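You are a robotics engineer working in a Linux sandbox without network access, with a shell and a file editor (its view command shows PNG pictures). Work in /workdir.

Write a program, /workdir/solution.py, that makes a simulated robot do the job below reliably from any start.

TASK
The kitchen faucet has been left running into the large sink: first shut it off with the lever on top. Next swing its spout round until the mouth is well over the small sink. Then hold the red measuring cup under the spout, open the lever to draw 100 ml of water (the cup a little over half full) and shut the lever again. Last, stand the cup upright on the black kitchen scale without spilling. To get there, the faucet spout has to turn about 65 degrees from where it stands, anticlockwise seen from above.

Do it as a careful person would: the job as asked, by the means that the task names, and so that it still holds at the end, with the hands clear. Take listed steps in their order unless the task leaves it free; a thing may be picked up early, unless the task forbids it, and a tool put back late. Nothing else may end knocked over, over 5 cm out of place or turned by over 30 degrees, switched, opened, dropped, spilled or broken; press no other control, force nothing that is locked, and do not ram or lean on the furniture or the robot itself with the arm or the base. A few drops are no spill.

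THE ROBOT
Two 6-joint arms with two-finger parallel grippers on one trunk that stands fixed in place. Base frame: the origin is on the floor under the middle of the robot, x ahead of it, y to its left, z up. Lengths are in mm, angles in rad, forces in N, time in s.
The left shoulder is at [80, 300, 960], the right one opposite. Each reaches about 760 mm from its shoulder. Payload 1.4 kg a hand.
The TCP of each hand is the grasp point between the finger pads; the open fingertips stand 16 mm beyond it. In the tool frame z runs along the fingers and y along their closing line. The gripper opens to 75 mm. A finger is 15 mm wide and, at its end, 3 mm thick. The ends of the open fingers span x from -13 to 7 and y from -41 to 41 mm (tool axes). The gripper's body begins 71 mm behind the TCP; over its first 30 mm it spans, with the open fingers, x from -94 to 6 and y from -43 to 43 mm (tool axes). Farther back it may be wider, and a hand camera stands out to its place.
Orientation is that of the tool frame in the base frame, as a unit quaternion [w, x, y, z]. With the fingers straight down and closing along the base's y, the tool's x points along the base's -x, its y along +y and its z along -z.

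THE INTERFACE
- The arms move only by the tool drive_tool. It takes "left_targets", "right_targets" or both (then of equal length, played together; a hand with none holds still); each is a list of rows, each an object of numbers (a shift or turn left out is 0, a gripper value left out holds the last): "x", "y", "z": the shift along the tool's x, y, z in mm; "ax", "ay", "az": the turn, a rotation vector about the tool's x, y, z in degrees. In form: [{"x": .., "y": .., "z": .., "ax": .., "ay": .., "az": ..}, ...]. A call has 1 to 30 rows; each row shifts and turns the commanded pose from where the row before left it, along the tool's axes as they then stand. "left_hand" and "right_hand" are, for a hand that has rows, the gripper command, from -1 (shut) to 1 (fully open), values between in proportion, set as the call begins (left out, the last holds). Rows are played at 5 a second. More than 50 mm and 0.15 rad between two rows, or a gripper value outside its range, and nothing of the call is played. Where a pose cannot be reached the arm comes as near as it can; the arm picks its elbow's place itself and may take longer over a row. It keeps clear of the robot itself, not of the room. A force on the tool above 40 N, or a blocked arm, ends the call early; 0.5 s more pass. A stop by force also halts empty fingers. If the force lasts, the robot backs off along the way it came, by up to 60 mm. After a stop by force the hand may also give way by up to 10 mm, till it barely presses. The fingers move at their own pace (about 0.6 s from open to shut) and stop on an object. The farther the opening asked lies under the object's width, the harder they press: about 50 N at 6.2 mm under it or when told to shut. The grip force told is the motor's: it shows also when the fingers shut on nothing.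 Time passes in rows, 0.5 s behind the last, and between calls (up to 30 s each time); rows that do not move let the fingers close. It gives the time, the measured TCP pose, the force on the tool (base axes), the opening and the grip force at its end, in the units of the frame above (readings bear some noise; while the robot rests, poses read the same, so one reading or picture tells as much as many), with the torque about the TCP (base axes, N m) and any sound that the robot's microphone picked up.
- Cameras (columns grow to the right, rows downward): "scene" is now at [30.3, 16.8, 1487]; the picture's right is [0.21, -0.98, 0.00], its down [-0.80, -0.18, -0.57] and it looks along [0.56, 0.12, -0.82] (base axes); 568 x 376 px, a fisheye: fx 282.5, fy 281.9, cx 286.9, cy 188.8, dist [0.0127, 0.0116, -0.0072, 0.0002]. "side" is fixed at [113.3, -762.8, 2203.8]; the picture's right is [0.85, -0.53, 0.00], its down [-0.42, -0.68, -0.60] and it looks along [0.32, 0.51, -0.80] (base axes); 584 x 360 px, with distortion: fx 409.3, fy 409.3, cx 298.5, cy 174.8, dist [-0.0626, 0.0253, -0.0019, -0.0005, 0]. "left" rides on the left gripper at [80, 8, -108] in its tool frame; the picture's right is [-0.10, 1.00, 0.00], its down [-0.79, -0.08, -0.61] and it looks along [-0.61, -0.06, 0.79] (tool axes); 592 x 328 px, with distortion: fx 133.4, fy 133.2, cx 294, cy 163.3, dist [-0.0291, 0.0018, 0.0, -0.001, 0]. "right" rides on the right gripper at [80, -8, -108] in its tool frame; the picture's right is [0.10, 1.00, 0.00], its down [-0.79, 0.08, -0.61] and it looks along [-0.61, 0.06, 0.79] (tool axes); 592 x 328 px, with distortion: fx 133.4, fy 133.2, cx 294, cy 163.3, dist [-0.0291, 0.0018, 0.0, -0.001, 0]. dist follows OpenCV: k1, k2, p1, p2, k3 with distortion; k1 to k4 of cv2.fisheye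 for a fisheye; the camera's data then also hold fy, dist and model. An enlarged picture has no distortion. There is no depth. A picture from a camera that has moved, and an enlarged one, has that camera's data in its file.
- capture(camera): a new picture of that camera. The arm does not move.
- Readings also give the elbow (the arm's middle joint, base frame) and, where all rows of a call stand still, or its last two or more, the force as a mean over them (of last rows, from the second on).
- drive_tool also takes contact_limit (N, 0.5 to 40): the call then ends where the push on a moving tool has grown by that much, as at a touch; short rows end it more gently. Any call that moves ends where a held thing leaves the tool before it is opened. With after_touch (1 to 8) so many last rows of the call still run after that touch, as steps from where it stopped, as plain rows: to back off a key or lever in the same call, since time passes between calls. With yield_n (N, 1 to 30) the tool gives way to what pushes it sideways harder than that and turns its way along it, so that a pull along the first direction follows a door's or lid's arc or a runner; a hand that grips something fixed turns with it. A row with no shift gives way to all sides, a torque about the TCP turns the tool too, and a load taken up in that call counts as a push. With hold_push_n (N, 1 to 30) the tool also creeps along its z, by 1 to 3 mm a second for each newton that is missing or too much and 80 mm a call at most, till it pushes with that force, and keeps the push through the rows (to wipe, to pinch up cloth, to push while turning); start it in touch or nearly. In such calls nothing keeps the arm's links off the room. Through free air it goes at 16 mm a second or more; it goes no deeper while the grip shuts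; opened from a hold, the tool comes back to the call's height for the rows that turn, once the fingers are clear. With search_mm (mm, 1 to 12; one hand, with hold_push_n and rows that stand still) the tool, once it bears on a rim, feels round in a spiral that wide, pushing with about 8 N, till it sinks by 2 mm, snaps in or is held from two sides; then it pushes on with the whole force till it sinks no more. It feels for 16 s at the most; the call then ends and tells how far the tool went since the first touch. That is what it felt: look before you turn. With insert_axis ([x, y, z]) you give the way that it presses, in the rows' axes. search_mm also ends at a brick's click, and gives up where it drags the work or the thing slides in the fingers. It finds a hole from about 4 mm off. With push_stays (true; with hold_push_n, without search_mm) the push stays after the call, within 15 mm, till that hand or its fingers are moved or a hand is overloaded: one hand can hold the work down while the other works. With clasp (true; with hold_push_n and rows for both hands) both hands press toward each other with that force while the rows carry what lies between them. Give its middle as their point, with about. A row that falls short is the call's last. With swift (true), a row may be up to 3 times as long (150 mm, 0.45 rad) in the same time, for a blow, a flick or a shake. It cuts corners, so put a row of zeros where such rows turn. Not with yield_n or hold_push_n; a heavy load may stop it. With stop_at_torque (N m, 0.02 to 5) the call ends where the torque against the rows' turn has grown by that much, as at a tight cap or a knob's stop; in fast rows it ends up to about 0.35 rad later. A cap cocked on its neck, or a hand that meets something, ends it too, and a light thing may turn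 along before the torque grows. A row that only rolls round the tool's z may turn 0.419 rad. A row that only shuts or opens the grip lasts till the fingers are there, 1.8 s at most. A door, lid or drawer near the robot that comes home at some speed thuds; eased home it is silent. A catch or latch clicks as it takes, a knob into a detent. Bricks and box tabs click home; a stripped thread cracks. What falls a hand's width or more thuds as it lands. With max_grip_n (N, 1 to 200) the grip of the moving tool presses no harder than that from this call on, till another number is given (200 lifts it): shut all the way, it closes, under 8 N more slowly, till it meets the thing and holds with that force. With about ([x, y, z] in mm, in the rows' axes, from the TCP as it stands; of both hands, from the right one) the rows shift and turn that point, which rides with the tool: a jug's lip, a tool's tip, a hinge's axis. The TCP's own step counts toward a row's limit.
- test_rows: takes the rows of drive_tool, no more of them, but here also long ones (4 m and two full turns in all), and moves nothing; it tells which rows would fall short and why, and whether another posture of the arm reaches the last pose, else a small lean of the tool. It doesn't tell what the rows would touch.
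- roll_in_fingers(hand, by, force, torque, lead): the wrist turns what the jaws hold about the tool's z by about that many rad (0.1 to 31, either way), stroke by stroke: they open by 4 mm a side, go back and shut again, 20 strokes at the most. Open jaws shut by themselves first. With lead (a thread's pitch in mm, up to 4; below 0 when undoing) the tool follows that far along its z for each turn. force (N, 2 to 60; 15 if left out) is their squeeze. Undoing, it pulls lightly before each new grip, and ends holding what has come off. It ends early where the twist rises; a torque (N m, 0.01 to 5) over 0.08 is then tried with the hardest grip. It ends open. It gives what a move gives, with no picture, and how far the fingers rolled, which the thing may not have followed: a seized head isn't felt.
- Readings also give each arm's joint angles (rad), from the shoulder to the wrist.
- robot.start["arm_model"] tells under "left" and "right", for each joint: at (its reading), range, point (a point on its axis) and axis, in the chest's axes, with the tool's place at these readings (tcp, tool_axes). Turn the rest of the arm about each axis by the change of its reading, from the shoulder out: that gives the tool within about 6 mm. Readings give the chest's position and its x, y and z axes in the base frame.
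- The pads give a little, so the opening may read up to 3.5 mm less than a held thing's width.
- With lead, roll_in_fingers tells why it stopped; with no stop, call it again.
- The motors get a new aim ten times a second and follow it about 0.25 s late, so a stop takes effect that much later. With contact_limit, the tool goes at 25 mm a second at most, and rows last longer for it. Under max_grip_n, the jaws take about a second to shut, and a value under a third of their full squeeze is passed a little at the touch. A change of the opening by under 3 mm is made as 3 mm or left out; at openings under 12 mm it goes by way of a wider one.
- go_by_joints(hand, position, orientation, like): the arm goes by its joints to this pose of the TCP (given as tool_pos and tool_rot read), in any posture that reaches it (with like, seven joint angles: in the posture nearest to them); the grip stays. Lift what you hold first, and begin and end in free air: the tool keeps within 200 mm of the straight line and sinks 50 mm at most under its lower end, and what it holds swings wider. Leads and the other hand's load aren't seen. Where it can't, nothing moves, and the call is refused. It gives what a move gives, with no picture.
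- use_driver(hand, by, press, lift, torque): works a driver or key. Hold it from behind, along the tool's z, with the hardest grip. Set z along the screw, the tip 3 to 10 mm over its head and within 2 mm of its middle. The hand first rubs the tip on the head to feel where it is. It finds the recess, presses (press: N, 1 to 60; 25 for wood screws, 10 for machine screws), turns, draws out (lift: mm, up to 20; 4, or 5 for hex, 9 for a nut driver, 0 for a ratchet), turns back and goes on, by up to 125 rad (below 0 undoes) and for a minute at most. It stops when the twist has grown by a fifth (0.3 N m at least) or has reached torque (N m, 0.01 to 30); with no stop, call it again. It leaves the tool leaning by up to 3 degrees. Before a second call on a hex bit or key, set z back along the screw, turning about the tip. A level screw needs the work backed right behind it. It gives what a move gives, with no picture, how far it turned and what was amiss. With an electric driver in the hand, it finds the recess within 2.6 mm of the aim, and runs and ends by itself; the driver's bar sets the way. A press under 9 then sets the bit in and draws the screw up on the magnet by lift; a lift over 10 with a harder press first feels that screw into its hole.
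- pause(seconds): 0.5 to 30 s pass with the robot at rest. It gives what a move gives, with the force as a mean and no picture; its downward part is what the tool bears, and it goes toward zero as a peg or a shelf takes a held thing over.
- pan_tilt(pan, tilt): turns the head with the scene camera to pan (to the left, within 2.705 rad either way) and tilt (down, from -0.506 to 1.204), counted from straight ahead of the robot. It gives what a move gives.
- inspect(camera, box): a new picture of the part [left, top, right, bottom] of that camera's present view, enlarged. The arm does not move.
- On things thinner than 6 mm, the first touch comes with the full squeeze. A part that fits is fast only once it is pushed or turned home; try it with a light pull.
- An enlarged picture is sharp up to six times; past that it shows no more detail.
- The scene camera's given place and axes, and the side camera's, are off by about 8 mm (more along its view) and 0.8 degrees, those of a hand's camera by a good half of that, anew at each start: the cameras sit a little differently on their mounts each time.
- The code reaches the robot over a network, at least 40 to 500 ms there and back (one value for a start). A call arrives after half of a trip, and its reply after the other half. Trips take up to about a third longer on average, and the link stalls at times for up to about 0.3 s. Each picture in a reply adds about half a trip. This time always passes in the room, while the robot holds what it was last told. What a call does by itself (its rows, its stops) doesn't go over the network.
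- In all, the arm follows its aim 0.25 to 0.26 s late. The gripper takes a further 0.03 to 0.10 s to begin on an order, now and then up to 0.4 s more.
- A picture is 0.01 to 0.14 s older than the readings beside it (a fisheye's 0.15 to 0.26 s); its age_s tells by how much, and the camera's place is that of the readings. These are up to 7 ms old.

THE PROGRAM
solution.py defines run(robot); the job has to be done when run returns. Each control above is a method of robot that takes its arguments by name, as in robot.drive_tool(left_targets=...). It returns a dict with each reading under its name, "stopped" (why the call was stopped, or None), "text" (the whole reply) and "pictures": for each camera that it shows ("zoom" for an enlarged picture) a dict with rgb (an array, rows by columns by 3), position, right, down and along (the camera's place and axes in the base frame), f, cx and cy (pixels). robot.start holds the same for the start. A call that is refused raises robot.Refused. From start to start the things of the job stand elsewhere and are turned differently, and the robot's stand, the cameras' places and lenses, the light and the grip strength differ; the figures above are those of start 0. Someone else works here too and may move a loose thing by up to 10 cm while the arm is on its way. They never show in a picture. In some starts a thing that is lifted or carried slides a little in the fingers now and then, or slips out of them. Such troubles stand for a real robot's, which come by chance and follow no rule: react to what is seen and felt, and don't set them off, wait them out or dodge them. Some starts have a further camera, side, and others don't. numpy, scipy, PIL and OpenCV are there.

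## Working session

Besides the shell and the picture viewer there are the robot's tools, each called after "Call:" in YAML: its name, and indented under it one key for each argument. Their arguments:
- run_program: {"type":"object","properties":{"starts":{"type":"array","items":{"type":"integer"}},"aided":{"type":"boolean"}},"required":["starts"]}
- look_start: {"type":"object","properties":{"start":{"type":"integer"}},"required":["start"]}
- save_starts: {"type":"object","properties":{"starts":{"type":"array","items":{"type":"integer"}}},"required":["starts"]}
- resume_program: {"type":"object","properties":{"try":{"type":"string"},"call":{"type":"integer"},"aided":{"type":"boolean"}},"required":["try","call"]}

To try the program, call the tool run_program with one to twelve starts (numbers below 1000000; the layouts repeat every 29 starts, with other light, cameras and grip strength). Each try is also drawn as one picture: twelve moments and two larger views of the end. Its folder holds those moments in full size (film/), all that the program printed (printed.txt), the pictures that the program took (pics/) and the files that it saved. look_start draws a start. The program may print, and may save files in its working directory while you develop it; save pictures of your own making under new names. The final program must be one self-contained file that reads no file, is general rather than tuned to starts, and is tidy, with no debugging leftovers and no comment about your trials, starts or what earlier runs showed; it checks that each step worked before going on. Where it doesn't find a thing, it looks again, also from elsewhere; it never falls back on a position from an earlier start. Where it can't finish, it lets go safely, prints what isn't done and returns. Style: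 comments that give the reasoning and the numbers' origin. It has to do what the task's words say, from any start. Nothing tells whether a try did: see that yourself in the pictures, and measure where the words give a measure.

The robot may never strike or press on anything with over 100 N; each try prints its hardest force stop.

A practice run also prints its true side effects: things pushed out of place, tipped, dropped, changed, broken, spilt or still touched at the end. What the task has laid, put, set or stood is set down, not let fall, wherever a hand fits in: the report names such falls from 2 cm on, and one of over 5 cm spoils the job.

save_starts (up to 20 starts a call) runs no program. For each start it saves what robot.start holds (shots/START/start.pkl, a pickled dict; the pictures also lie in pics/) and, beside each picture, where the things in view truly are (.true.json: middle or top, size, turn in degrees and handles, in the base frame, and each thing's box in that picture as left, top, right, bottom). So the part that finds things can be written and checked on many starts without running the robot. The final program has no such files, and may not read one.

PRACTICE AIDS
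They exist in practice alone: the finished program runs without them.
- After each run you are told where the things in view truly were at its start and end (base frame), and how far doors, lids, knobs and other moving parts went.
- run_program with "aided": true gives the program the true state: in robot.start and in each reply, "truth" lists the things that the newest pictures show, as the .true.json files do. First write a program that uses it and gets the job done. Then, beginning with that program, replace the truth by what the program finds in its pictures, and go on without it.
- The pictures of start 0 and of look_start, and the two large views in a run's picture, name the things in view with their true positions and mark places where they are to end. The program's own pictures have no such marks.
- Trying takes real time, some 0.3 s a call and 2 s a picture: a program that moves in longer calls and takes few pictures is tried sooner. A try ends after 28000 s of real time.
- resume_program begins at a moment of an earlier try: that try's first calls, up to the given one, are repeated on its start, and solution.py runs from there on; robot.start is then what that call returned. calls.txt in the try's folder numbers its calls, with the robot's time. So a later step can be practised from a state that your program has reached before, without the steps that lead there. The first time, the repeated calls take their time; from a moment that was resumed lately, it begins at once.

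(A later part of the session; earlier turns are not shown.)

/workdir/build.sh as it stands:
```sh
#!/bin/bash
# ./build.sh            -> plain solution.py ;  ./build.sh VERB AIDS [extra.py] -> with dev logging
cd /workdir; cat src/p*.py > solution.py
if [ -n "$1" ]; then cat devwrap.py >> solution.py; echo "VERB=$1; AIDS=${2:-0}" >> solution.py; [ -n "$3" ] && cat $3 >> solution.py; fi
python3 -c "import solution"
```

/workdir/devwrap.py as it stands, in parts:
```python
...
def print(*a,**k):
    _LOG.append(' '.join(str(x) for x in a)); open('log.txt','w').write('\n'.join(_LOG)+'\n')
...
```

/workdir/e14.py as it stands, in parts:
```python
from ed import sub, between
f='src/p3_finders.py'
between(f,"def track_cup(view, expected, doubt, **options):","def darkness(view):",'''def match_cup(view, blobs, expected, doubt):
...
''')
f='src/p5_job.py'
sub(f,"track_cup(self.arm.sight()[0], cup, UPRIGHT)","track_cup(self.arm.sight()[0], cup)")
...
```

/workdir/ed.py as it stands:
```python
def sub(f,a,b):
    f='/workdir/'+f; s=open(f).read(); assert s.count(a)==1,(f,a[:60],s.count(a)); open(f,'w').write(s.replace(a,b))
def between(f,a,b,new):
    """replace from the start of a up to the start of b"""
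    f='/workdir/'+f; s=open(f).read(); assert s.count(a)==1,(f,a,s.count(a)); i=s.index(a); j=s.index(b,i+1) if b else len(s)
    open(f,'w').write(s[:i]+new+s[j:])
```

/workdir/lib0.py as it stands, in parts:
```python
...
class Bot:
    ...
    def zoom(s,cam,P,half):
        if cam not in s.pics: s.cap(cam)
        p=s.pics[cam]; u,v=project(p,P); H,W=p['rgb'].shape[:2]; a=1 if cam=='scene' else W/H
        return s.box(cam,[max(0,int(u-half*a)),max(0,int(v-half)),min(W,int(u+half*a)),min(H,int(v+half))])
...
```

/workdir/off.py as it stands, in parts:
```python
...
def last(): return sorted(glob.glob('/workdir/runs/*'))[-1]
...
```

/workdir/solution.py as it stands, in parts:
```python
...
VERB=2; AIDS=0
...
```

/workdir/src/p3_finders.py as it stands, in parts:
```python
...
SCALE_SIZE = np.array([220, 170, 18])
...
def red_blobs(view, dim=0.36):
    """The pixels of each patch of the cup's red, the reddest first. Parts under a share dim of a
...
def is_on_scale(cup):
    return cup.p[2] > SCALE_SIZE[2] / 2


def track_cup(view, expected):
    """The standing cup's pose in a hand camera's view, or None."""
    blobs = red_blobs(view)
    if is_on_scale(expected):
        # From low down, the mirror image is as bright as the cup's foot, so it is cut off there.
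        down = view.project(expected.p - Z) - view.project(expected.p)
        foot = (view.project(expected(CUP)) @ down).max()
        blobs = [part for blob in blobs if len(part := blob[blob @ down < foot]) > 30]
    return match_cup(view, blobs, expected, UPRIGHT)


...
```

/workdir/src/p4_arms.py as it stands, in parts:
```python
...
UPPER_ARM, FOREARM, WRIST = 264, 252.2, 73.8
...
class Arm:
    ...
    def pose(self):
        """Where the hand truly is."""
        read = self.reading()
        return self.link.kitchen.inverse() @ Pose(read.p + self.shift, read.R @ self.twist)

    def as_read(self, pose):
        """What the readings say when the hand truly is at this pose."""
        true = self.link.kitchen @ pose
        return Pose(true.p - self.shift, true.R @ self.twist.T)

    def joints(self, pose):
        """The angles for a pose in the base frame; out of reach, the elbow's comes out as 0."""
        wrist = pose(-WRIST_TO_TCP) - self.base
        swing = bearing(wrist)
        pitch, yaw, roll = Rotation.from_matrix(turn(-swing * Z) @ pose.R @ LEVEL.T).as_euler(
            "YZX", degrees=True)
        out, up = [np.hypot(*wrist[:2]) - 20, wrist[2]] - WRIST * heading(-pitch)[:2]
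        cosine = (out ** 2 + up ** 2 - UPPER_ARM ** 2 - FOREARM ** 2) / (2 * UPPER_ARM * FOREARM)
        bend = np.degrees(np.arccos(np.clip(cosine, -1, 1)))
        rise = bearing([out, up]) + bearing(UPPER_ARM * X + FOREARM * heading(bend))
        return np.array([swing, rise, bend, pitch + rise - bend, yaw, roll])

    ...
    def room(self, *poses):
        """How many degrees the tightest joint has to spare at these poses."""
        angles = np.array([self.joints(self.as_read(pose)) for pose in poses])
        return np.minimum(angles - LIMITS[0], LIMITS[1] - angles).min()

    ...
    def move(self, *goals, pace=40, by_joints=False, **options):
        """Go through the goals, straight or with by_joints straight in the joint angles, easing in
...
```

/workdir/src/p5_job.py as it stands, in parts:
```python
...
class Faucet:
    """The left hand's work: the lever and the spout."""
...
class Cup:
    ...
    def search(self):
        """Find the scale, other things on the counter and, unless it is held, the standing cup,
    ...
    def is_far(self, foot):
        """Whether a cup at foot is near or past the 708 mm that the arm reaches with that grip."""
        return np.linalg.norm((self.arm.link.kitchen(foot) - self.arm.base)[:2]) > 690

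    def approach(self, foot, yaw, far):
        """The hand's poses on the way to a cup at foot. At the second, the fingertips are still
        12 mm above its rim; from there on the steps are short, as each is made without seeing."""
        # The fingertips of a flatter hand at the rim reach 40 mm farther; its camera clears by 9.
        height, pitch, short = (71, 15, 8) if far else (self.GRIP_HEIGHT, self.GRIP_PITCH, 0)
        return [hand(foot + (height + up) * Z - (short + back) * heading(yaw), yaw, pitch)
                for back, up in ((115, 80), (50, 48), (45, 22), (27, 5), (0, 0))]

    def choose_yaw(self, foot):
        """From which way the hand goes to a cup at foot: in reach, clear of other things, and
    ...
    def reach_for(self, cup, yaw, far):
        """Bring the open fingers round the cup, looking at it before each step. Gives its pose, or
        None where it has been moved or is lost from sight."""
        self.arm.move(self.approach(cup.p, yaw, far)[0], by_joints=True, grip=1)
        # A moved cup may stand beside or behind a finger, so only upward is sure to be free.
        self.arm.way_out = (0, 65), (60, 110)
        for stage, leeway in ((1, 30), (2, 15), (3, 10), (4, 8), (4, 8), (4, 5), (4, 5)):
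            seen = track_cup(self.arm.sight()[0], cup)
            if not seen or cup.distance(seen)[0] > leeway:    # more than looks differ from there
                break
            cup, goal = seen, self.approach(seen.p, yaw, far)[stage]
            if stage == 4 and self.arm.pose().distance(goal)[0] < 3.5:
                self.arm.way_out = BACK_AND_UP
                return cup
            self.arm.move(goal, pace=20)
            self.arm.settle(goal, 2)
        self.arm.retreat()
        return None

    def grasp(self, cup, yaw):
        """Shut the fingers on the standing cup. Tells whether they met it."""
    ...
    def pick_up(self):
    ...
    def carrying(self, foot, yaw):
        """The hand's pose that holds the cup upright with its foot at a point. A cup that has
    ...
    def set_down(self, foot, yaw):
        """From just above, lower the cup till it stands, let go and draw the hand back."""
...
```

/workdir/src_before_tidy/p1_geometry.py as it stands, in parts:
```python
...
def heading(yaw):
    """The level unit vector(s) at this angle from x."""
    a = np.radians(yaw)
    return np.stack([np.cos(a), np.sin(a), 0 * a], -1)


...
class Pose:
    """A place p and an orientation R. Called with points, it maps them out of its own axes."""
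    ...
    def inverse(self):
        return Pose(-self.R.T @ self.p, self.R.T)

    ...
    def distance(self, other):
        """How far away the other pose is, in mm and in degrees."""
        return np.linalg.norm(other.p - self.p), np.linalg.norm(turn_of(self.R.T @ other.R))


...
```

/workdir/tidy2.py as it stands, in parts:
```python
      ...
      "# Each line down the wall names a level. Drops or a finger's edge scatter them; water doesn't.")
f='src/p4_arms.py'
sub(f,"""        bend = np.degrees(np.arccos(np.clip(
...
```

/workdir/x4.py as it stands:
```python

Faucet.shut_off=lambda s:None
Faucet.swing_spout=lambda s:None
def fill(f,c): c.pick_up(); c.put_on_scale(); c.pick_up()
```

```bash
cd /workdir && cut -c1-150 runs/030_start136/log.txt | sed -n '3,90p' | grep -v "scale seen\|held foot" | sed 's/array//; s/  */ /g' | cut -c1-90
```

```text
 19.4 cup seen [-143.2 -476.4 18. ] true (([-119., -484., 39.]), 0)
 19.4 cup seen [-119.3 -483.2 0. ] true (([-119., -484., 39.]), 0)
 19.4 yaw 6 straight 5 clutter 58 [ 68.3 -511. 0. ]
 23.4 cup tracked [-112.4 -481.6 -1.5] true (([-119., -484., 39.]), 0)
 27.6 cup tracked [ -47.1 -470.3 -2. ] true (([ -55., -472., 39.]), 0)
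 33.7 cup seen [ -74.8 -466.6 18. ] true (([ -55., -472., 39.]), 0)
 33.7 cup seen [ -53.5 -471.8 0. ] true (([ -55., -472., 39.]), 0)
 33.7 yaw 6 straight 5 clutter 12 [ 109.7 -529.3 0. ]
 38.1 cup tracked [ -52.1 -471.5 -0.5] true (([ -55., -472., 39.]), 0)
 40.7 cup tracked [ -52. -471. -0.6] true (([ -55., -472., 39.]), 0)
 42.5 cup tracked [ -52.1 -471.1 -0.4] true (([ -55., -472., 39.]), 0)
 44.5 cup tracked [ -51.9 -471.1 -0.6] true (([ -55., -472., 39.]), 0)
 50.5 cup tracked [ -53.2 -471.8 -0.4] true (([ -55., -472., 39.]), 0)
 55.3 cup tracked [ -53.8 -472.2 -0.4] true (([ -55., -472., 39.]), 0)
 59.9 cup tracked [ -53.2 -471.7 -0. ] true (([ -55., -472., 39.]), 0)
 71.2 cup seen [ -80.3 -467.2 18. ] true (([ -55., -472., 39.]), 0)
 71.2 cup seen [ -53.3 -471.9 0. ] true (([ -55., -472., 39.]), 0)
 71.2 yaw 6 straight 5 clutter 13 [ 108.1 -529.1 0. ]
 75.7 cup tracked [ -51. -471.3 -0.8] true (([ -55., -472., 39.]), 0)
 80.4 cup tracked [ -51.6 -471.2 -0.9] true (([ -55., -472., 39.]), 0)
 84.2 cup tracked [ -52.4 -471.1 -0.4] true (([ -55., -472., 39.]), 0)
 87.0 cup tracked [ -51.5 -471. -0.5] true (([ -55., -472., 39.]), 0)
 92.9 cup tracked [ -53.6 -471.7 -0.5] true (([ -55., -472., 39.]), 0)
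 98.0 cup tracked [ -53. -471.3 -0.2] true (([ -55., -472., 39.]), 0)
100.8 cup tracked [ -52.8 -471.5 -0.3] true (([ -55., -472., 39.]), 0)
103.4 grip right -1 64.2
103.4 cup tracked [ -54.6 -471. 0.1] true (([ -55., -472., 39.]), 0)
113.9 grip right 1 75.0
116.5 set down
119.3 cup seen [-148.8 -471.8 18. ] true (([-130., -478., 39.]), 0)
119.3 cup seen [-129.2 -477.3 0. ] true (([-130., -478., 39.]), 0)
119.3 yaw 6 straight 6 clutter 65 [ 65.2 -511.2 0. ]
123.3 cup tracked [-125.7 -477.7 -1.2] true (([-130., -478., 39.]), 0)
128.8 cup tracked [-126. -477.4 -1.6] true (([-130., -478., 39.]), 0)
131.8 cup tracked [-126.7 -477.1 -0.8] true (([-130., -478., 39.]), 0)
133.7 cup tracked [-127.2 -477.3 -0.6] true (([-130., -478., 39.]), 0)
136.9 cup tracked [-128.6 -477.1 0.1] true (([-130., -478., 39.]), 0)
139.7 grip right -1 62.4
139.7 cup tracked [-128.4 -477.5 -0.1] true (([-130., -479., 39.]), 0)
142.6 yaw -8 straight -8 clutter 65 [ 65.2 -511.2 0. ]
155.3 grip right 1 75.0
157.9 set down
160.3 cup seen [-165.9 -632.9 18. ] true (([-166., -634., 57.]), 0)
162.6 cup seen [-165.8 -633. 18. ] true (([-166., -634., 57.]), 0)
162.6 yaw -8 straight -9 clutter 76 [ 57.3 -509.5 0. ]
166.0 cup tracked [-156.3 -634.2 16.1] true (([-166., -634., 57.]), 0)
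168.6 cup tracked [-160.2 -633.9 16.2] true (([-166., -634., 57.]), 0)
170.6 cup tracked [-164.2 -633.3 17. ] true (([-166., -634., 57.]), 0)
172.5 cup tracked [-171.2 -631.5 15.2] true (([-166., -634., 57.]), 0)
177.3 cup tracked [-173.8 -631.8 11.9] true (([-166., -634., 57.]), 0)
180.0 cup tracked [-176.2 -631.9 9.1] true (([-166., -634., 57.]), 0)
182.5 grip right -1 61.5
182.5 cup tracked [-180.4 -633.2 7.2] true (([-166., -635., 57.]), 0)
186.4 yaw -8 straight -8 clutter 76 [ 57.3 -509.5 0. ]
198.1 grip right 1 75.0
200.7 set down
203.0 cup seen [-167.2 -632.1 18. ] true (([-168., -633., 57.]), 0)
done: the cup stands on the scale with about 0 ml
calls 218 203.0
```

```bash
cd /workdir && cat > e15.py <<'EOF'
from ed import sub, between
f='src/p3_finders.py'
sub(f,'''def track_cup(view, expected):
    """The standing cup's pose in a hand camera's view, or None."""
    blobs = red_blobs(view)
    if is_on_scale(expected):
''','''def track_cup(view, last):
    """The pose of the cup in a hand camera's view, if it stands near where it was seen last."""
    blobs, expected = red_blobs(view), Pose([*last.p[:2], SCALE_SIZE[2] * is_on_scale(last)])
    if is_on_scale(last):
''')
EOF
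python3 e15.py; ./build.sh 3 0 x4.py
```

```text
(no output)
```

Call:
run_program:
  starts: [136]
  aided: true

```text
start 136: the program ran to its end; ended at 109 s after 126 calls; force stops 0; side effects: none; picture: runs/031_start136/film.png
truly, at the start (base frame, mm): faucet lever middle [839.0, 250.0, 1071.0], turned to 20.0 degrees (shut 0.0, open 32.0); faucet spout middle [743.0, 291.0, 1029.0], turned to -22.0 degrees (shut -22.0, open 62.0); measuring cup middle [726.0, -234.0, 949.0], turned 106.0 degrees; kitchen scale pan top [680.0, -380.0, 928.0], turned -90.0 degrees; kitchen scale tare button middle [576.0, -435.0, 929.0], slid to -0.0 (shut 0.0, open 2.0); kitchen scale middle [662.0, -380.0, 919.0], turned -90.0 degrees; sponge drawer middle [592.0, -415.0, 675.0], slid to 0.0 (shut 0.0, open 390.0)
truly, at the end (base frame, mm): faucet lever middle [839.0, 250.0, 1071.0], turned to 20.0 degrees (shut 0.0, open 32.0); faucet spout middle [743.0, 291.0, 1029.0], turned to -22.0 degrees (shut -22.0, open 62.0); measuring cup middle [678.0, -382.0, 967.0], turned 93.0 degrees; kitchen scale pan top [680.0, -380.0, 928.0], turned -90.0 degrees; kitchen scale tare button middle [576.0, -435.0, 929.0], slid to -0.0 (shut 0.0, open 2.0); kitchen scale middle [662.0, -380.0, 919.0], turned -90.0 degrees
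truly, parts that move: faucet lever turns from 0 (shut) to 32 (open) degrees: 20 at the start, 20 to 20 on the way, 20 at the end; faucet spout turns from -22 (shut) to 62 (open) degrees: -22 at the start, -22 to -22 on the way, -22 at the end; kitchen scale tare button slides from 0 (shut) to 2 (open) mm: -0 at the start, -0 to -0 on the way, -0 at the end; sponge drawer slides from 0 (shut) to 390 (open) mm: 0 at the start, 0 to 0 on the way, 0 at the end; disposal switch turns from 0 (shut) to 36 (open) degrees: -0 at the start, -0 to -0 on the way, -0 at the end
done: the cup stands on the scale with about 0 ml; calls 124 107.6
```

```bash
cd /workdir && grep "cup tracked" runs/031_start136/log.txt | tail -7 | sed 's/array//; s/  */ /g'; cat > x5.py <<'EOF'

Faucet.shut_off=lambda s:None
Faucet.swing_spout=lambda s:None
def serve(f,c):
    cup=c.search()
    if not c.is_far(cup.p):
        yaw=c.choose_yaw(cup.p); cup=c.reach_for(cup,yaw,True); c.grasp(cup,yaw)
        far=np.array([-52,-462,0.])
        c.arm.move(c.carrying(cup.p+10*Z,yaw), c.carrying(far+10*Z,yaw),pace=12); c.set_down(far,yaw)
    print('FAR')
    c.pick_up()
EOF
./build.sh 3 0 x5.py
```

```text
 41.6 cup tracked [-117.7 -483.8 0.1] true (([-119., -485., 39.]), 0)
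 73.2 cup tracked [-158.6 -629.5 16.5] true (([-164., -630., 57.]), 0)
 75.7 cup tracked [-160.7 -629.7 16. ] true (([-164., -630., 57.]), 0)
 77.6 cup tracked [-163.4 -630.3 16.9] true (([-164., -630., 57.]), 0)
 81.7 cup tracked [-168.7 -628.4 15.2] true (([-164., -630., 57.]), 0)
 84.5 cup tracked [-169. -628.3 14.1] true (([-164., -630., 57.]), 0)
 86.8 cup tracked [-168.2 -630.5 14. ] true (([-164., -632., 57.]), 0)
```

Call:
run_program:
  starts: [136]
  aided: true

```text
start 136: the program ran to its end; ended at 235 s after 215 calls; force stops 0; side effects: none; picture: runs/032_start136/film.png
truly, at the start (base frame, mm): faucet lever middle [839.0, 250.0, 1071.0], turned to 20.0 degrees (shut 0.0, open 32.0); faucet spout middle [743.0, 291.0, 1029.0], turned to -22.0 degrees (shut -22.0, open 62.0); measuring cup middle [726.0, -234.0, 949.0], turned 106.0 degrees; kitchen scale pan top [680.0, -380.0, 928.0], turned -90.0 degrees; kitchen scale tare button middle [576.0, -435.0, 929.0], slid to -0.0 (shut 0.0, open 2.0); kitchen scale middle [662.0, -380.0, 919.0], turned -90.0 degrees; sponge drawer middle [592.0, -415.0, 675.0], slid to 0.0 (shut 0.0, open 390.0)
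truly, at the end (base frame, mm): faucet lever middle [839.0, 250.0, 1071.0], turned to 20.0 degrees (shut 0.0, open 32.0); faucet spout middle [743.0, 291.0, 1029.0], turned to -22.0 degrees (shut -22.0, open 62.0); measuring cup middle [793.0, -220.0, 949.0], turned 106.0 degrees; kitchen scale pan top [677.0, -382.0, 928.0], turned -88.0 degrees; measuring cup middle [862.0, -250.0, 949.0], turned 0.0 degrees; kitchen scale middle [659.0, -383.0, 919.0], turned -88.0 degrees; sink stopper middle [855.0, -50.0, 924.0], turned 0.0 degrees; kitchen scale tare button middle [575.0, -440.0, 929.0], slid to -0.0 (shut 0.0, open 2.0); disposal switch middle [948.0, -430.0, 1026.0], turned to -0.0 degrees (shut 0.0, open 36.0); sponge drawer middle [592.0, -415.0, 675.0], slid to 0.0 (shut 0.0, open 390.0)
truly, parts that move: faucet lever turns from 0 (shut) to 32 (open) degrees: 20 at the start, 20 to 20 on the way, 20 at the end; faucet spout turns from -22 (shut) to 62 (open) degrees: -22 at the start, -22 to -22 on the way, -22 at the end; kitchen scale tare button slides from 0 (shut) to 2 (open) mm: -0 at the start, -0 to -0 on the way, -0 at the end; sponge drawer slides from 0 (shut) to 390 (open) mm: 0 at the start, 0 to 0 on the way, 0 at the end; disposal switch turns from 0 (shut) to 36 (open) degrees: -0 at the start, -0 to -0 on the way, -0 at the end
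ight arm was stopped: stopped in row 2 (right hand): the arm was blocked (hand on something outside); the commanded pose is now the measured one'); FAR; trouble: Bump('the right arm was stopped: stopped in row 2 (right hand): the arm was blocked (hand on something outside); the commanded pose is now the measured one'); put back; not done: draw 100 ml and stand the cup on the scale; calls 213 235.2
```

```bash
cd /workdir; awk '/FAR/{n++} n==1' runs/032_start136/log.txt | grep -v "scale seen\|cup seen" | sed 's/array//; s/  */ /g' | cut -c1-170 | head -40
```

```text
FAR
 55.0 move right [-498.8 -716.3 270. ] err [-1.1 0.4 -1.4] lag [-0.01, 0.46, -0.65, 0.8, -0.09, -0.21] room 44 [0.8, 0.9, -2.0]
 55.0 yaw 6 straight 6 clutter 14 [ 108.4 -527.7 0. ]
 59.5 move right [-173.8 -482.9 151. ] err [-1.4 0.6 0.4] lag [0.24, -0.46, -0.5, -0.3, -0.18, 0.16] room 60 [-6.4, -1.0, -0.8]
 59.5 sight right [-180.2 -478.6 149.8] [ 6.6 15.5 0. ] shift [-21.2 -9.8 5.8] blind 0 F [-6.4, -1.0, -0.8]
 59.5 cup tracked [ -47.6 -468.9 -1.1] true (([ -52., -470., 39.]), 0)
 62.3 move right [-105.3 -475.3 117.9] err [-0.1 0.4 4.3] lag [-0.13, -0.48, 0.24, -0.26, -0.02, -0.22] room 33 [-6.9, 0.5, -2.0]
 65.2 settle right [-105.3 -475.3 117.9] err [0.4 1.3 2. ]
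 65.2 sight right [-104.6 -474.4 120.4] [ 6.5 15.1 -0. ] shift [-20.9 -10.1 6.3] blind 0 F [-14.8, -1.8, -3.9]
 65.2 cup tracked [ -49.5 -468.7 0.1] true (([ -52., -470., 39.]), 0)
 67.0 move right [-102.1 -474.6 93.1] err [-0.1 -0.2 3. ] lag [-0.06, -0.55, 1.22, -1.22, -0.56, 0.3] room 37 [5.1, 0.3, 2.1]
 68.0 settle right [-102.1 -474.6 93.1] err [ 0.3 -0.4 -0.7]
 68.0 sight right [-101.6 -475.5 91.5] [ 5.9 14.8 0.1] shift [-20.7 -10.7 5.4] blind 0 F [-7.2, -1.8, 1.4]
 68.0 cup tracked [ -49.7 -468.8 -0.5] true (([ -52., -470., 39.]), 0)
 70.0 move right [ -84.5 -472.7 75.5] err [ 1.3 -0. 1.6] lag [-0.04, -0.29, 0.57, -0.06, 0.2, -0.14] room 29 [-8.9, -0.1, -0.6]
 71.0 settle right [ -84.5 -472.7 75.5] err [ 0.7 -0.7 0.4]
 71.0 sight right [ -83.9 -472.6 74.9] [ 6.4 14.9 -0.1] shift [-20.8 -9.9 4.5] blind 0 F [4.6, 0.3, 0.9]
 71.0 cup tracked [ -48.9 -468.9 -0.6] true (([ -52., -470., 39.]), 0)
 74.2 move right [ -56.9 -469.8 70.4] err [ -3.8 -0.3 -10.4] lag [-0.07, -2.04, 1.29, 1.62, 0.2, -0.04] room -6 [-5.7, 0.5, 4.3]
 77.1 settle right [ -56.9 -469.8 70.4] err [ -6.5 -0.1 -15.3]
 77.1 sight right [ -57. -469.4 58.5] [ 6.7 17.4 0. ] shift [-14.3 -9.4 8. ] blind 0 F [-2.6, 0.5, 8.4]
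 77.1 cup tracked [ -50.8 -469.5 -0.3] true (([ -52., -470., 39.]), 0)
 79.3 move right [ -58.7 -470.4 70.7] err [2.6 0.8 0.8] lag [-0.12, -2.96, 0.35, 5.22, -0.28, -0.14] room 11 [-3.6, -0.7, 5.0]
 82.2 settle right [ -58.7 -470.4 70.7] err [ 1.2 0.7 -2.5]
 82.2 sight right [ -63.5 -470.3 66. ] [ 6.6 14.4 0. ] shift [-20.3 -9.9 5.8] blind 0 F [4.7, 1.5, 3.3]
 82.2 cup tracked [ -50.2 -468.9 -0.5] true (([ -52., -470., 39.]), 0)
 84.6 move right [ -58.1 -469.8 70.5] err [ -4.5 -1. -11.2] lag [0.05, -6.11, -2.29, 7.36, -0.66, 0.07] room -6 [-1.8, 0.4, 7.7]
 87.0 !! stopped in row 2 (right hand): the arm was blocked (hand on something outside); the commanded pose is now the measured one []
trouble: Bump('the right arm was stopped: stopped in row 2 (right hand): the arm was blocked (hand on something outside); the commanded pose is now the measured one')
 90.4 move right [-119.5 -476.1 174.2] err [-11. -2.4 -88.2] lag [0.15, 1.97, 0.26, -2.61, -0.14, 0.13] room 24 [-6.0, -1.0, -3.3]
 94.4 move right [-498.8 -716.3 270. ] err [ -0.6 0.8 -22.3] lag [-1.21, 2.1, 3.57, -3.13, 1.72, 0.16] room 44 [0.9, 0.7, -2.7]
```

```bash
cd /workdir && cat > e16.py <<'EOF'
from ed import sub, between
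f='src/p4_arms.py'
sub(f,'''    def joints(self, pose):
        """The angles for a pose in the base frame; out of reach, the elbow's comes out as 0."""
''','''    def joints(self, pose, least_bend=12):
        """The angles for a pose in the base frame. One that is too far off is drawn back, at its
        height, till the elbow keeps the least bend; that leaves it room for its lead."""
''')
sub(f,'''        cosine = (out ** 2''','''        longest = np.linalg.norm(UPPER_ARM * X + FOREARM * heading(least_bend))
        out = min(out, np.sqrt(max(longest ** 2 - up ** 2, 0)))
        cosine = (out ** 2''')
sub(f,"[self.joints(self.as_read(pose)) for pose in poses]","[self.joints(self.as_read(pose), least_bend=0) for pose in poses]")
f='src/p5_job.py'
sub(f,"(71, 15, 8) if far","(71, 15, 5) if far")
sub(f,'''            if stage == 4 and self.arm.pose().distance(goal)[0] < 3.5:
''','''            # At full stretch the hand may stay 7 mm short: the fingertips still pass the cup's axis.
            off = np.abs(goal.inverse()(self.arm.pose().p))
            if stage == 4 and (off < (3, 3, 7 if far else 3)).all():
''')
EOF
python3 e16.py; sed -i 's/-52,-462/-60,-462/' x5.py; ./build.sh 3 0 x5.py; cat src/p*.py | awk 'length>100 {print NR": "length": "$0}'
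```

```text
1103: 101:             # At full stretch the hand may stay 7 mm short: the fingertips still pass the cup's axis.
```

Call:
run_program:
  starts: [136,165]
  aided: true

```text
start 136: the program ran to its end; ended at 107 s after 108 calls; force stops 0; side effects: measure is still touched; picture: runs/033_start136/film.png
truly, at the start (base frame, mm): faucet lever middle [839.0, 250.0, 1071.0], turned to 20.0 degrees (shut 0.0, open 32.0); faucet spout middle [743.0, 291.0, 1029.0], turned to -22.0 degrees (shut -22.0, open 62.0); measuring cup middle [726.0, -234.0, 949.0], turned 106.0 degrees; kitchen scale pan top [680.0, -380.0, 928.0], turned -90.0 degrees; kitchen scale tare button middle [576.0, -435.0, 929.0], slid to -0.0 (shut 0.0, open 2.0); kitchen scale middle [662.0, -380.0, 919.0], turned -90.0 degrees; sponge drawer middle [592.0, -415.0, 675.0], slid to 0.0 (shut 0.0, open 390.0)
truly, at the end (base frame, mm): faucet lever middle [839.0, 250.0, 1071.0], turned to 20.0 degrees (shut 0.0, open 32.0); faucet spout middle [743.0, 291.0, 1029.0], turned to -22.0 degrees (shut -22.0, open 62.0); measuring cup middle [651.0, -230.0, 1036.0], turned 103.0 degrees; kitchen scale pan top [680.0, -380.0, 928.0], turned -90.0 degrees; kitchen scale middle [662.0, -380.0, 919.0], turned -90.0 degrees; measuring cup middle [862.0, -250.0, 949.0], turned 0.0 degrees; kitchen scale tare button middle [576.0, -435.0, 929.0], slid to -0.0 (shut 0.0, open 2.0); sink stopper middle [855.0, -50.0, 924.0], turned 0.0 degrees; disposal switch middle [948.0, -430.0, 1026.0], turned to -0.0 degrees (shut 0.0, open 36.0); sponge drawer middle [592.0, -415.0, 675.0], slid to 0.0 (shut 0.0, open 390.0)
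truly, parts that move: faucet lever turns from 0 (shut) to 32 (open) degrees: 20 at the start, 20 to 20 on the way, 20 at the end; faucet spout turns from -22 (shut) to 62 (open) degrees: -22 at the start, -22 to -22 on the way, -22 at the end; kitchen scale tare button slides from 0 (shut) to 2 (open) mm: -0 at the start, -0 to -0 on the way, -0 at the end; sponge drawer slides from 0 (shut) to 390 (open) mm: 0 at the start, 0 to 0 on the way, 0 at the end; disposal switch turns from 0 (shut) to 36 (open) degrees: -0 at the start, -0 to -0 on the way, -0 at the end
FAR; done: the cup stands on the scale with about 0 ml; calls 106 106.5

start 165: the program ran to its end; ended at 109 s after 108 calls; force stops 0; side effects: measure is still touched; picture: runs/033_start165/film.png
truly, at the start (base frame, mm): faucet lever middle [839.0, 250.0, 1071.0], turned to 20.0 degrees (shut 0.0, open 32.0); faucet spout middle [743.0, 291.0, 1029.0], turned to -22.0 degrees (shut -22.0, open 62.0); measuring cup middle [726.0, -234.0, 949.0], turned 106.0 degrees; kitchen scale pan top [680.0, -380.0, 928.0], turned -90.0 degrees; kitchen scale tare button middle [576.0, -435.0, 929.0], slid to -0.0 (shut 0.0, open 2.0); kitchen scale middle [662.0, -380.0, 919.0], turned -90.0 degrees; sponge drawer middle [592.0, -415.0, 675.0], slid to 0.0 (shut 0.0, open 390.0)
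truly, at the end (base frame, mm): faucet lever middle [839.0, 250.0, 1071.0], turned to 20.0 degrees (shut 0.0, open 32.0); faucet spout middle [743.0, 291.0, 1029.0], turned to -22.0 degrees (shut -22.0, open 62.0); measuring cup middle [657.0, -228.0, 1034.0], turned 107.0 degrees; kitchen scale pan top [680.0, -380.0, 928.0], turned -90.0 degrees; kitchen scale middle [662.0, -380.0, 919.0], turned -90.0 degrees; measuring cup middle [862.0, -250.0, 949.0], turned 0.0 degrees; kitchen scale tare button middle [576.0, -435.0, 929.0], slid to -0.0 (shut 0.0, open 2.0); sink stopper middle [855.0, -50.0, 924.0], turned 0.0 degrees; disposal switch middle [948.0, -430.0, 1026.0], turned to -0.0 degrees (shut 0.0, open 36.0); sponge drawer middle [592.0, -415.0, 675.0], slid to 0.0 (shut 0.0, open 390.0)
truly, parts that move: faucet lever turns from 0 (shut) to 32 (open) degrees: 20 at the start, 20 to 20 on the way, 20 at the end; faucet spout turns from -22 (shut) to 62 (open) degrees: -22 at the start, -22 to -22 on the way, -22 at the end; kitchen scale tare button slides from 0 (shut) to 2 (open) mm: -0 at the start, -0 to -0 on the way, -0 at the end; sponge drawer slides from 0 (shut) to 390 (open) mm: 0 at the start, 0 to 0 on the way, 0 at the end; disposal switch turns from 0 (shut) to 36 (open) degrees: -0 at the start, -0 to -0 on the way, -0 at the end
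FAR; done: the cup stands on the scale with about 0 ml; calls 106 108.1
```

```bash
cd /workdir && for s in 136 165; do awk '/FAR/{n++} n==1' runs/033_start$s/log.txt | awk '/grip right -1/{exit} {print}' | grep "move\|sight\|tracked" | tail -5 | sed 's/array//; s/  */ /g; s/lag \[[^]]*\]//' | cut -c1-120; done
python3 - <<'EOF'
from ed import sub
sub('src/p5_job.py',"# At full stretch the hand may stay 7 mm short: the fingertips still pass the cup's axis.","# At full stretch the hand may stay 7 mm short: its tips still pass the cup's axis.")
EOF
./build.sh; awk 'length>100' solution.py | wc -l; wc -l solution.py; sed -n '/^class Cup/,/def has_slid/p' solution.py
```

```text
 66.8 sight right [ -96.3 -467. 75.1] [ 7.1 14.8 0. ] shift [-20.9 -9.9 4.7] blind 0 F [-8.2, -0.9, 0.0]
 66.8 cup tracked [ -64. -462.6 -0.6] true (([ -68., -464., 39.]), 0)
 69.4 move right [ -69. -463.2 70.4] err [ 1.2 -0.7 1.4]  room 15 [-16.8, -2.1, -1.9]
 69.4 sight right [ -68.1 -463.6 71.9] [ 7. 14.3 0. ] shift [-21.2 -9.6 4.8] blind 0 F [-16.8, -2.1, -1.9]
 69.4 cup tracked [ -66.7 -462.6 -0.1] true (([ -68., -464., 39.]), 0)
 68.2 sight right [ -92.9 -465.5 75.3] [ 6.8 14.8 0.1] shift [4.6 3.2 4.8] blind 0 F [-9.4, -0.4, -0.6]
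 68.2 cup tracked [ -61.6 -462.1 -0.4] true (([ -63., -463., 39.]), 0)
 70.8 move right [ -66.6 -462.7 70.6] err [-0.9 -0.4 1.8]  room 11 [-6.3, -1.2, -0.5]
 71.8 sight right [ -66.9 -463.3 70.4] [ 6.9 15. -0.2] shift [3.8 2.9 5. ] blind 0 F [-13.2, -1.4, -0.2]
 71.8 cup tracked [ -62.4 -462.2 -0.1] true (([ -63., -463., 39.]), 0)
0
1408 solution.py
class Cup:
    """The right hand's work with the cup."""

    # The cup is taken from the side, 56 mm above its foot. With the fingers pointing 26 degrees
    # down, the camera under the hand stays 17 mm above the counter.
    GRIP_HEIGHT, GRIP_PITCH = 56, 26
    CARRY_HEIGHT = 95    # of the cup's foot: above the other things on the counter

    def __init__(self, arm, head):
        self.arm, self.head = arm, head
        self.held = None        # while the cup is held: its pose in tool axes
        self.taken = None       # that pose as it was picked up
        self.home = None        # where that was, and the hand's yaw then
        self.bias = Pose()      # from the outline's fit in the hand camera to that pose
        self.unloaded = None    # the arm's droop without the cup
        self.water = 0          # in ml; None till it has been measured anew
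        self.scale, self.clutter = None, np.zeros((0, 3))

    def looks(self):
        """Views of the counter beside the sinks: from the head, with the arm in several places in
        case it hides something, and then from the empty hand."""
        for yaw, aside in ((0, 0), (-35, -130), (40, 260)):
            self.arm.move(self.arm.waiting_pose(yaw, aside))
            yield self.head.look(np.array([-200, -650, 0]), 480)
        for y in () if self.held else (-520, -700):
            self.arm.move(hand([-430, y, 200], 0, 45), by_joints=True)
            yield self.arm.sight(np.array([-220, y, 0]), 230)[1]

    def search(self):
        """Find the scale, other things on the counter and, unless it is held, the standing cup,
        whose pose is given."""
        scale = None
        for view in self.looks():
            scale = scale or find_scale(view) or self.scale and find_scale(view, self.scale)
            if not scale:
                continue
            self.scale, self.clutter = scale, find_clutter(view)
            cup = find_cup(view, SCALE_SIZE[2])
            if not cup or (np.abs(scale.inverse()(cup.p)) > SCALE_SIZE / 2 - 10)[:2].any():
                cup = find_cup(view)
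            if cup or self.held:
                return cup
        raise Trouble("the red cup isn't found standing" if scale else "the scale isn't found")

    def is_far(self, foot):
        """Whether a cup at foot is near or past the 708 mm that the arm reaches with that grip."""
        return np.linalg.norm((self.arm.link.kitchen(foot) - self.arm.base)[:2]) > 690

    def approach(self, foot, yaw, far):
        """The hand's poses on the way to a cup at foot. At the second, the fingertips are still
        12 mm above its rim; from there on the steps are short, as each is made without seeing."""
        # The fingertips of a flatter hand at the rim reach 40 mm farther; its camera clears by 9.
        height, pitch, short = (71, 15, 5) if far else (self.GRIP_HEIGHT, self.GRIP_PITCH, 0)
        return [hand(foot + (height + up) * Z - (short + back) * heading(yaw), yaw, pitch)
                for back, up in ((115, 80), (50, 48), (45, 22), (27, 5), (0, 0))]

    def choose_yaw(self, foot):
        """From which way the hand goes to a cup at foot: in reach, clear of other things, and
        otherwise straight from the shoulder."""
        straight, far = self.arm.straight(foot), self.is_far(foot)
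        slab = np.zeros((0, 3))
        if self.scale and foot[2] < SCALE_SIZE[2] / 2:
            slab = self.scale(grid(np.r_[-1:1.1:0.1], np.r_[-1:1.1:0.1], [0]) * SCALE_SIZE / 2)

        def cost(yaw):
            def overlap(points, ahead, behind, half_width):
                x, y, _ = ((points - foot) @ turn(yaw * Z)).T
                gap = np.maximum(np.maximum(x - ahead, -behind - x), np.abs(y) - half_width)
                return np.max(20 - gap, initial=0)

            # The hand is 110 mm wide; only its camera, 130 mm behind the TCP, hangs as low as the
            # scale. Touching weighs more than turning, and a joint near its limit most.
            touch = overlap(self.clutter, 16, 260, 55) + overlap(slab, -115, 220, 22)
            strain = max(0, 6 - self.arm.room(*self.approach(foot, yaw, far)))
            return abs(yaw - straight) + 4 * touch + 30 * strain

        return min(straight + np.r_[-60:61:5], key=cost)

    def reach_for(self, cup, yaw, far):
        """Bring the open fingers round the cup, looking at it before each step. Gives its pose, or
        None where it has been moved or is lost from sight."""
        self.arm.move(self.approach(cup.p, yaw, far)[0], by_joints=True, grip=1)
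        # A moved cup may stand beside or behind a finger, so only upward is sure to be free.
        self.arm.way_out = (0, 65), (60, 110)
        for stage, leeway in ((1, 30), (2, 15), (3, 10), (4, 8), (4, 8), (4, 5), (4, 5)):
            seen = track_cup(self.arm.sight()[0], cup)
            if not seen or cup.distance(seen)[0] > leeway:    # more than looks differ from there
                break
            cup, goal = seen, self.approach(seen.p, yaw, far)[stage]
            # At full stretch the hand may stay 7 mm short: its tips still pass the cup's axis.
            off = np.abs(goal.inverse()(self.arm.pose().p))
            if stage == 4 and (off < (3, 3, 7 if far else 3)).all():
                self.arm.way_out = BACK_AND_UP
                return cup
            self.arm.move(goal, pace=20)
            self.arm.settle(goal, 2)
        self.arm.retreat()
        return None

    def grasp(self, cup, yaw):
        """Shut the fingers on the standing cup. Tells whether they met it."""
        self.unloaded = self.arm.droop.copy()
        self.arm.grip(-1, max_grip_n=20)    # thin plastic; 20 N carry it full
        if not 54 < self.arm.opening() < 69:    # it is 61 to 65 mm wide there
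            self.arm.grip(1)
            self.arm.retreat()
            return False
        # As it still stands, the cup is known to be upright: that corrects later looks at it.
        wide = self.arm.sight()[0]
        self.held = self.arm.pose().inverse() @ (track_cup(wide, cup) or cup)
        self.taken, self.home = self.held, (cup.p, yaw)
        if not is_on_scale(cup):    # there its mirror image would spoil the outline
            self.bias = self.see_held().inverse() @ self.held
        return True

    def draw_nearer(self, foot, yaw):
        """Stand the held cup 80 mm back along the hand's way. It stays just clear of the counter,
        because the hold by its rim is weak."""
        way = [self.carrying(foot + 10 * Z - back * heading(yaw), yaw) for back in (8, 80)]
        self.arm.move(*way, pace=12)
        self.check()
        self.set_down(foot - 80 * heading(yaw), yaw)

    def pick_up(self):
        for _ in range(5):
            cup = self.search()
            yaw, far = self.choose_yaw(cup.p), self.is_far(cup.p)
            cup = self.reach_for(cup, yaw, far)
            if not cup or not self.grasp(cup, yaw):
                continue
            if far:
                self.draw_nearer(cup.p, yaw)
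                continue
            raised = self.carrying(cup.p + 45 * Z, yaw)
            self.arm.move(raised, self.short_of(cup.p, yaw, 55), pace=25)
            self.arm.way_out = ()
            return self.check()
        raise Trouble("the cup can't be gripped")

    def is_held(self):
        if self.held and self.arm.opening() < 45:    # the fingers go on shutting once it is gone
            self.held = self.water = None
        return bool(self.held)

    def see_held(self):
        """The held cup's pose in tool axes, as its outline gives it."""
        if not self.is_held():
            raise Trouble("the cup has slipped out of the hand")
        for half in ([150, 83], [230, 128]):
            view = self.arm.view(self.held(35 * Z), half)
            blobs = red_blobs(view, dim=0)    # the fingers shade its rim
            cup = match_cup(view, blobs, self.held, PINCHED)
            if cup:
                return cup
        raise Trouble("the cup isn't seen in the hand")

    def check(self):
        """See that the cup is still held, and how it now sits in the fingers."""
        self.held = self.see_held() @ self.bias

    def has_slid(self):
```

```bash
cd /workdir && cat > disp2.py <<'EOF'
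# crop the scale with its display from the last wide zoom of each run given
import sys,glob,cv2,numpy as np
ims=[]
for r in sys.argv[1:]:
    im=cv2.imread(sorted(glob.glob(r+'/pics/*zoom.png'))[-1]); b,g,rr=im.astype(float).transpose(2,0,1)
    m=((rr>1.7*np.maximum(g,b)+8)&(g-b<0.17*(rr-b))).astype(np.uint8)
    n,l,st,c=cv2.connectedComponentsWithStats(m); x,y=c[1+st[1:,4].argmax()]
    im=cv2.resize(cv2.getRectSubPix(im,(130,130),(float(x+12),float(y+35))),(260,260),interpolation=cv2.INTER_CUBIC)
    cv2.putText(im,r.split('start')[-1],(3,14),0,.5,(0,0,255),2); ims.append(im)
n=min(6,len(ims))
while len(ims)%n: ims.append(ims[0]*0)
cv2.imwrite('v/a.png',np.vstack([np.hstack(ims[i:i+n]) for i in range(0,len(ims),n)]))
EOF
grep -c "VERB\|devwrap\|open(" solution.py; md5sum solution.py; cp solution.py final_v1.py
```

```text
0
5b7581f612ca9ccabc0ece3510366e9d  solution.py
```

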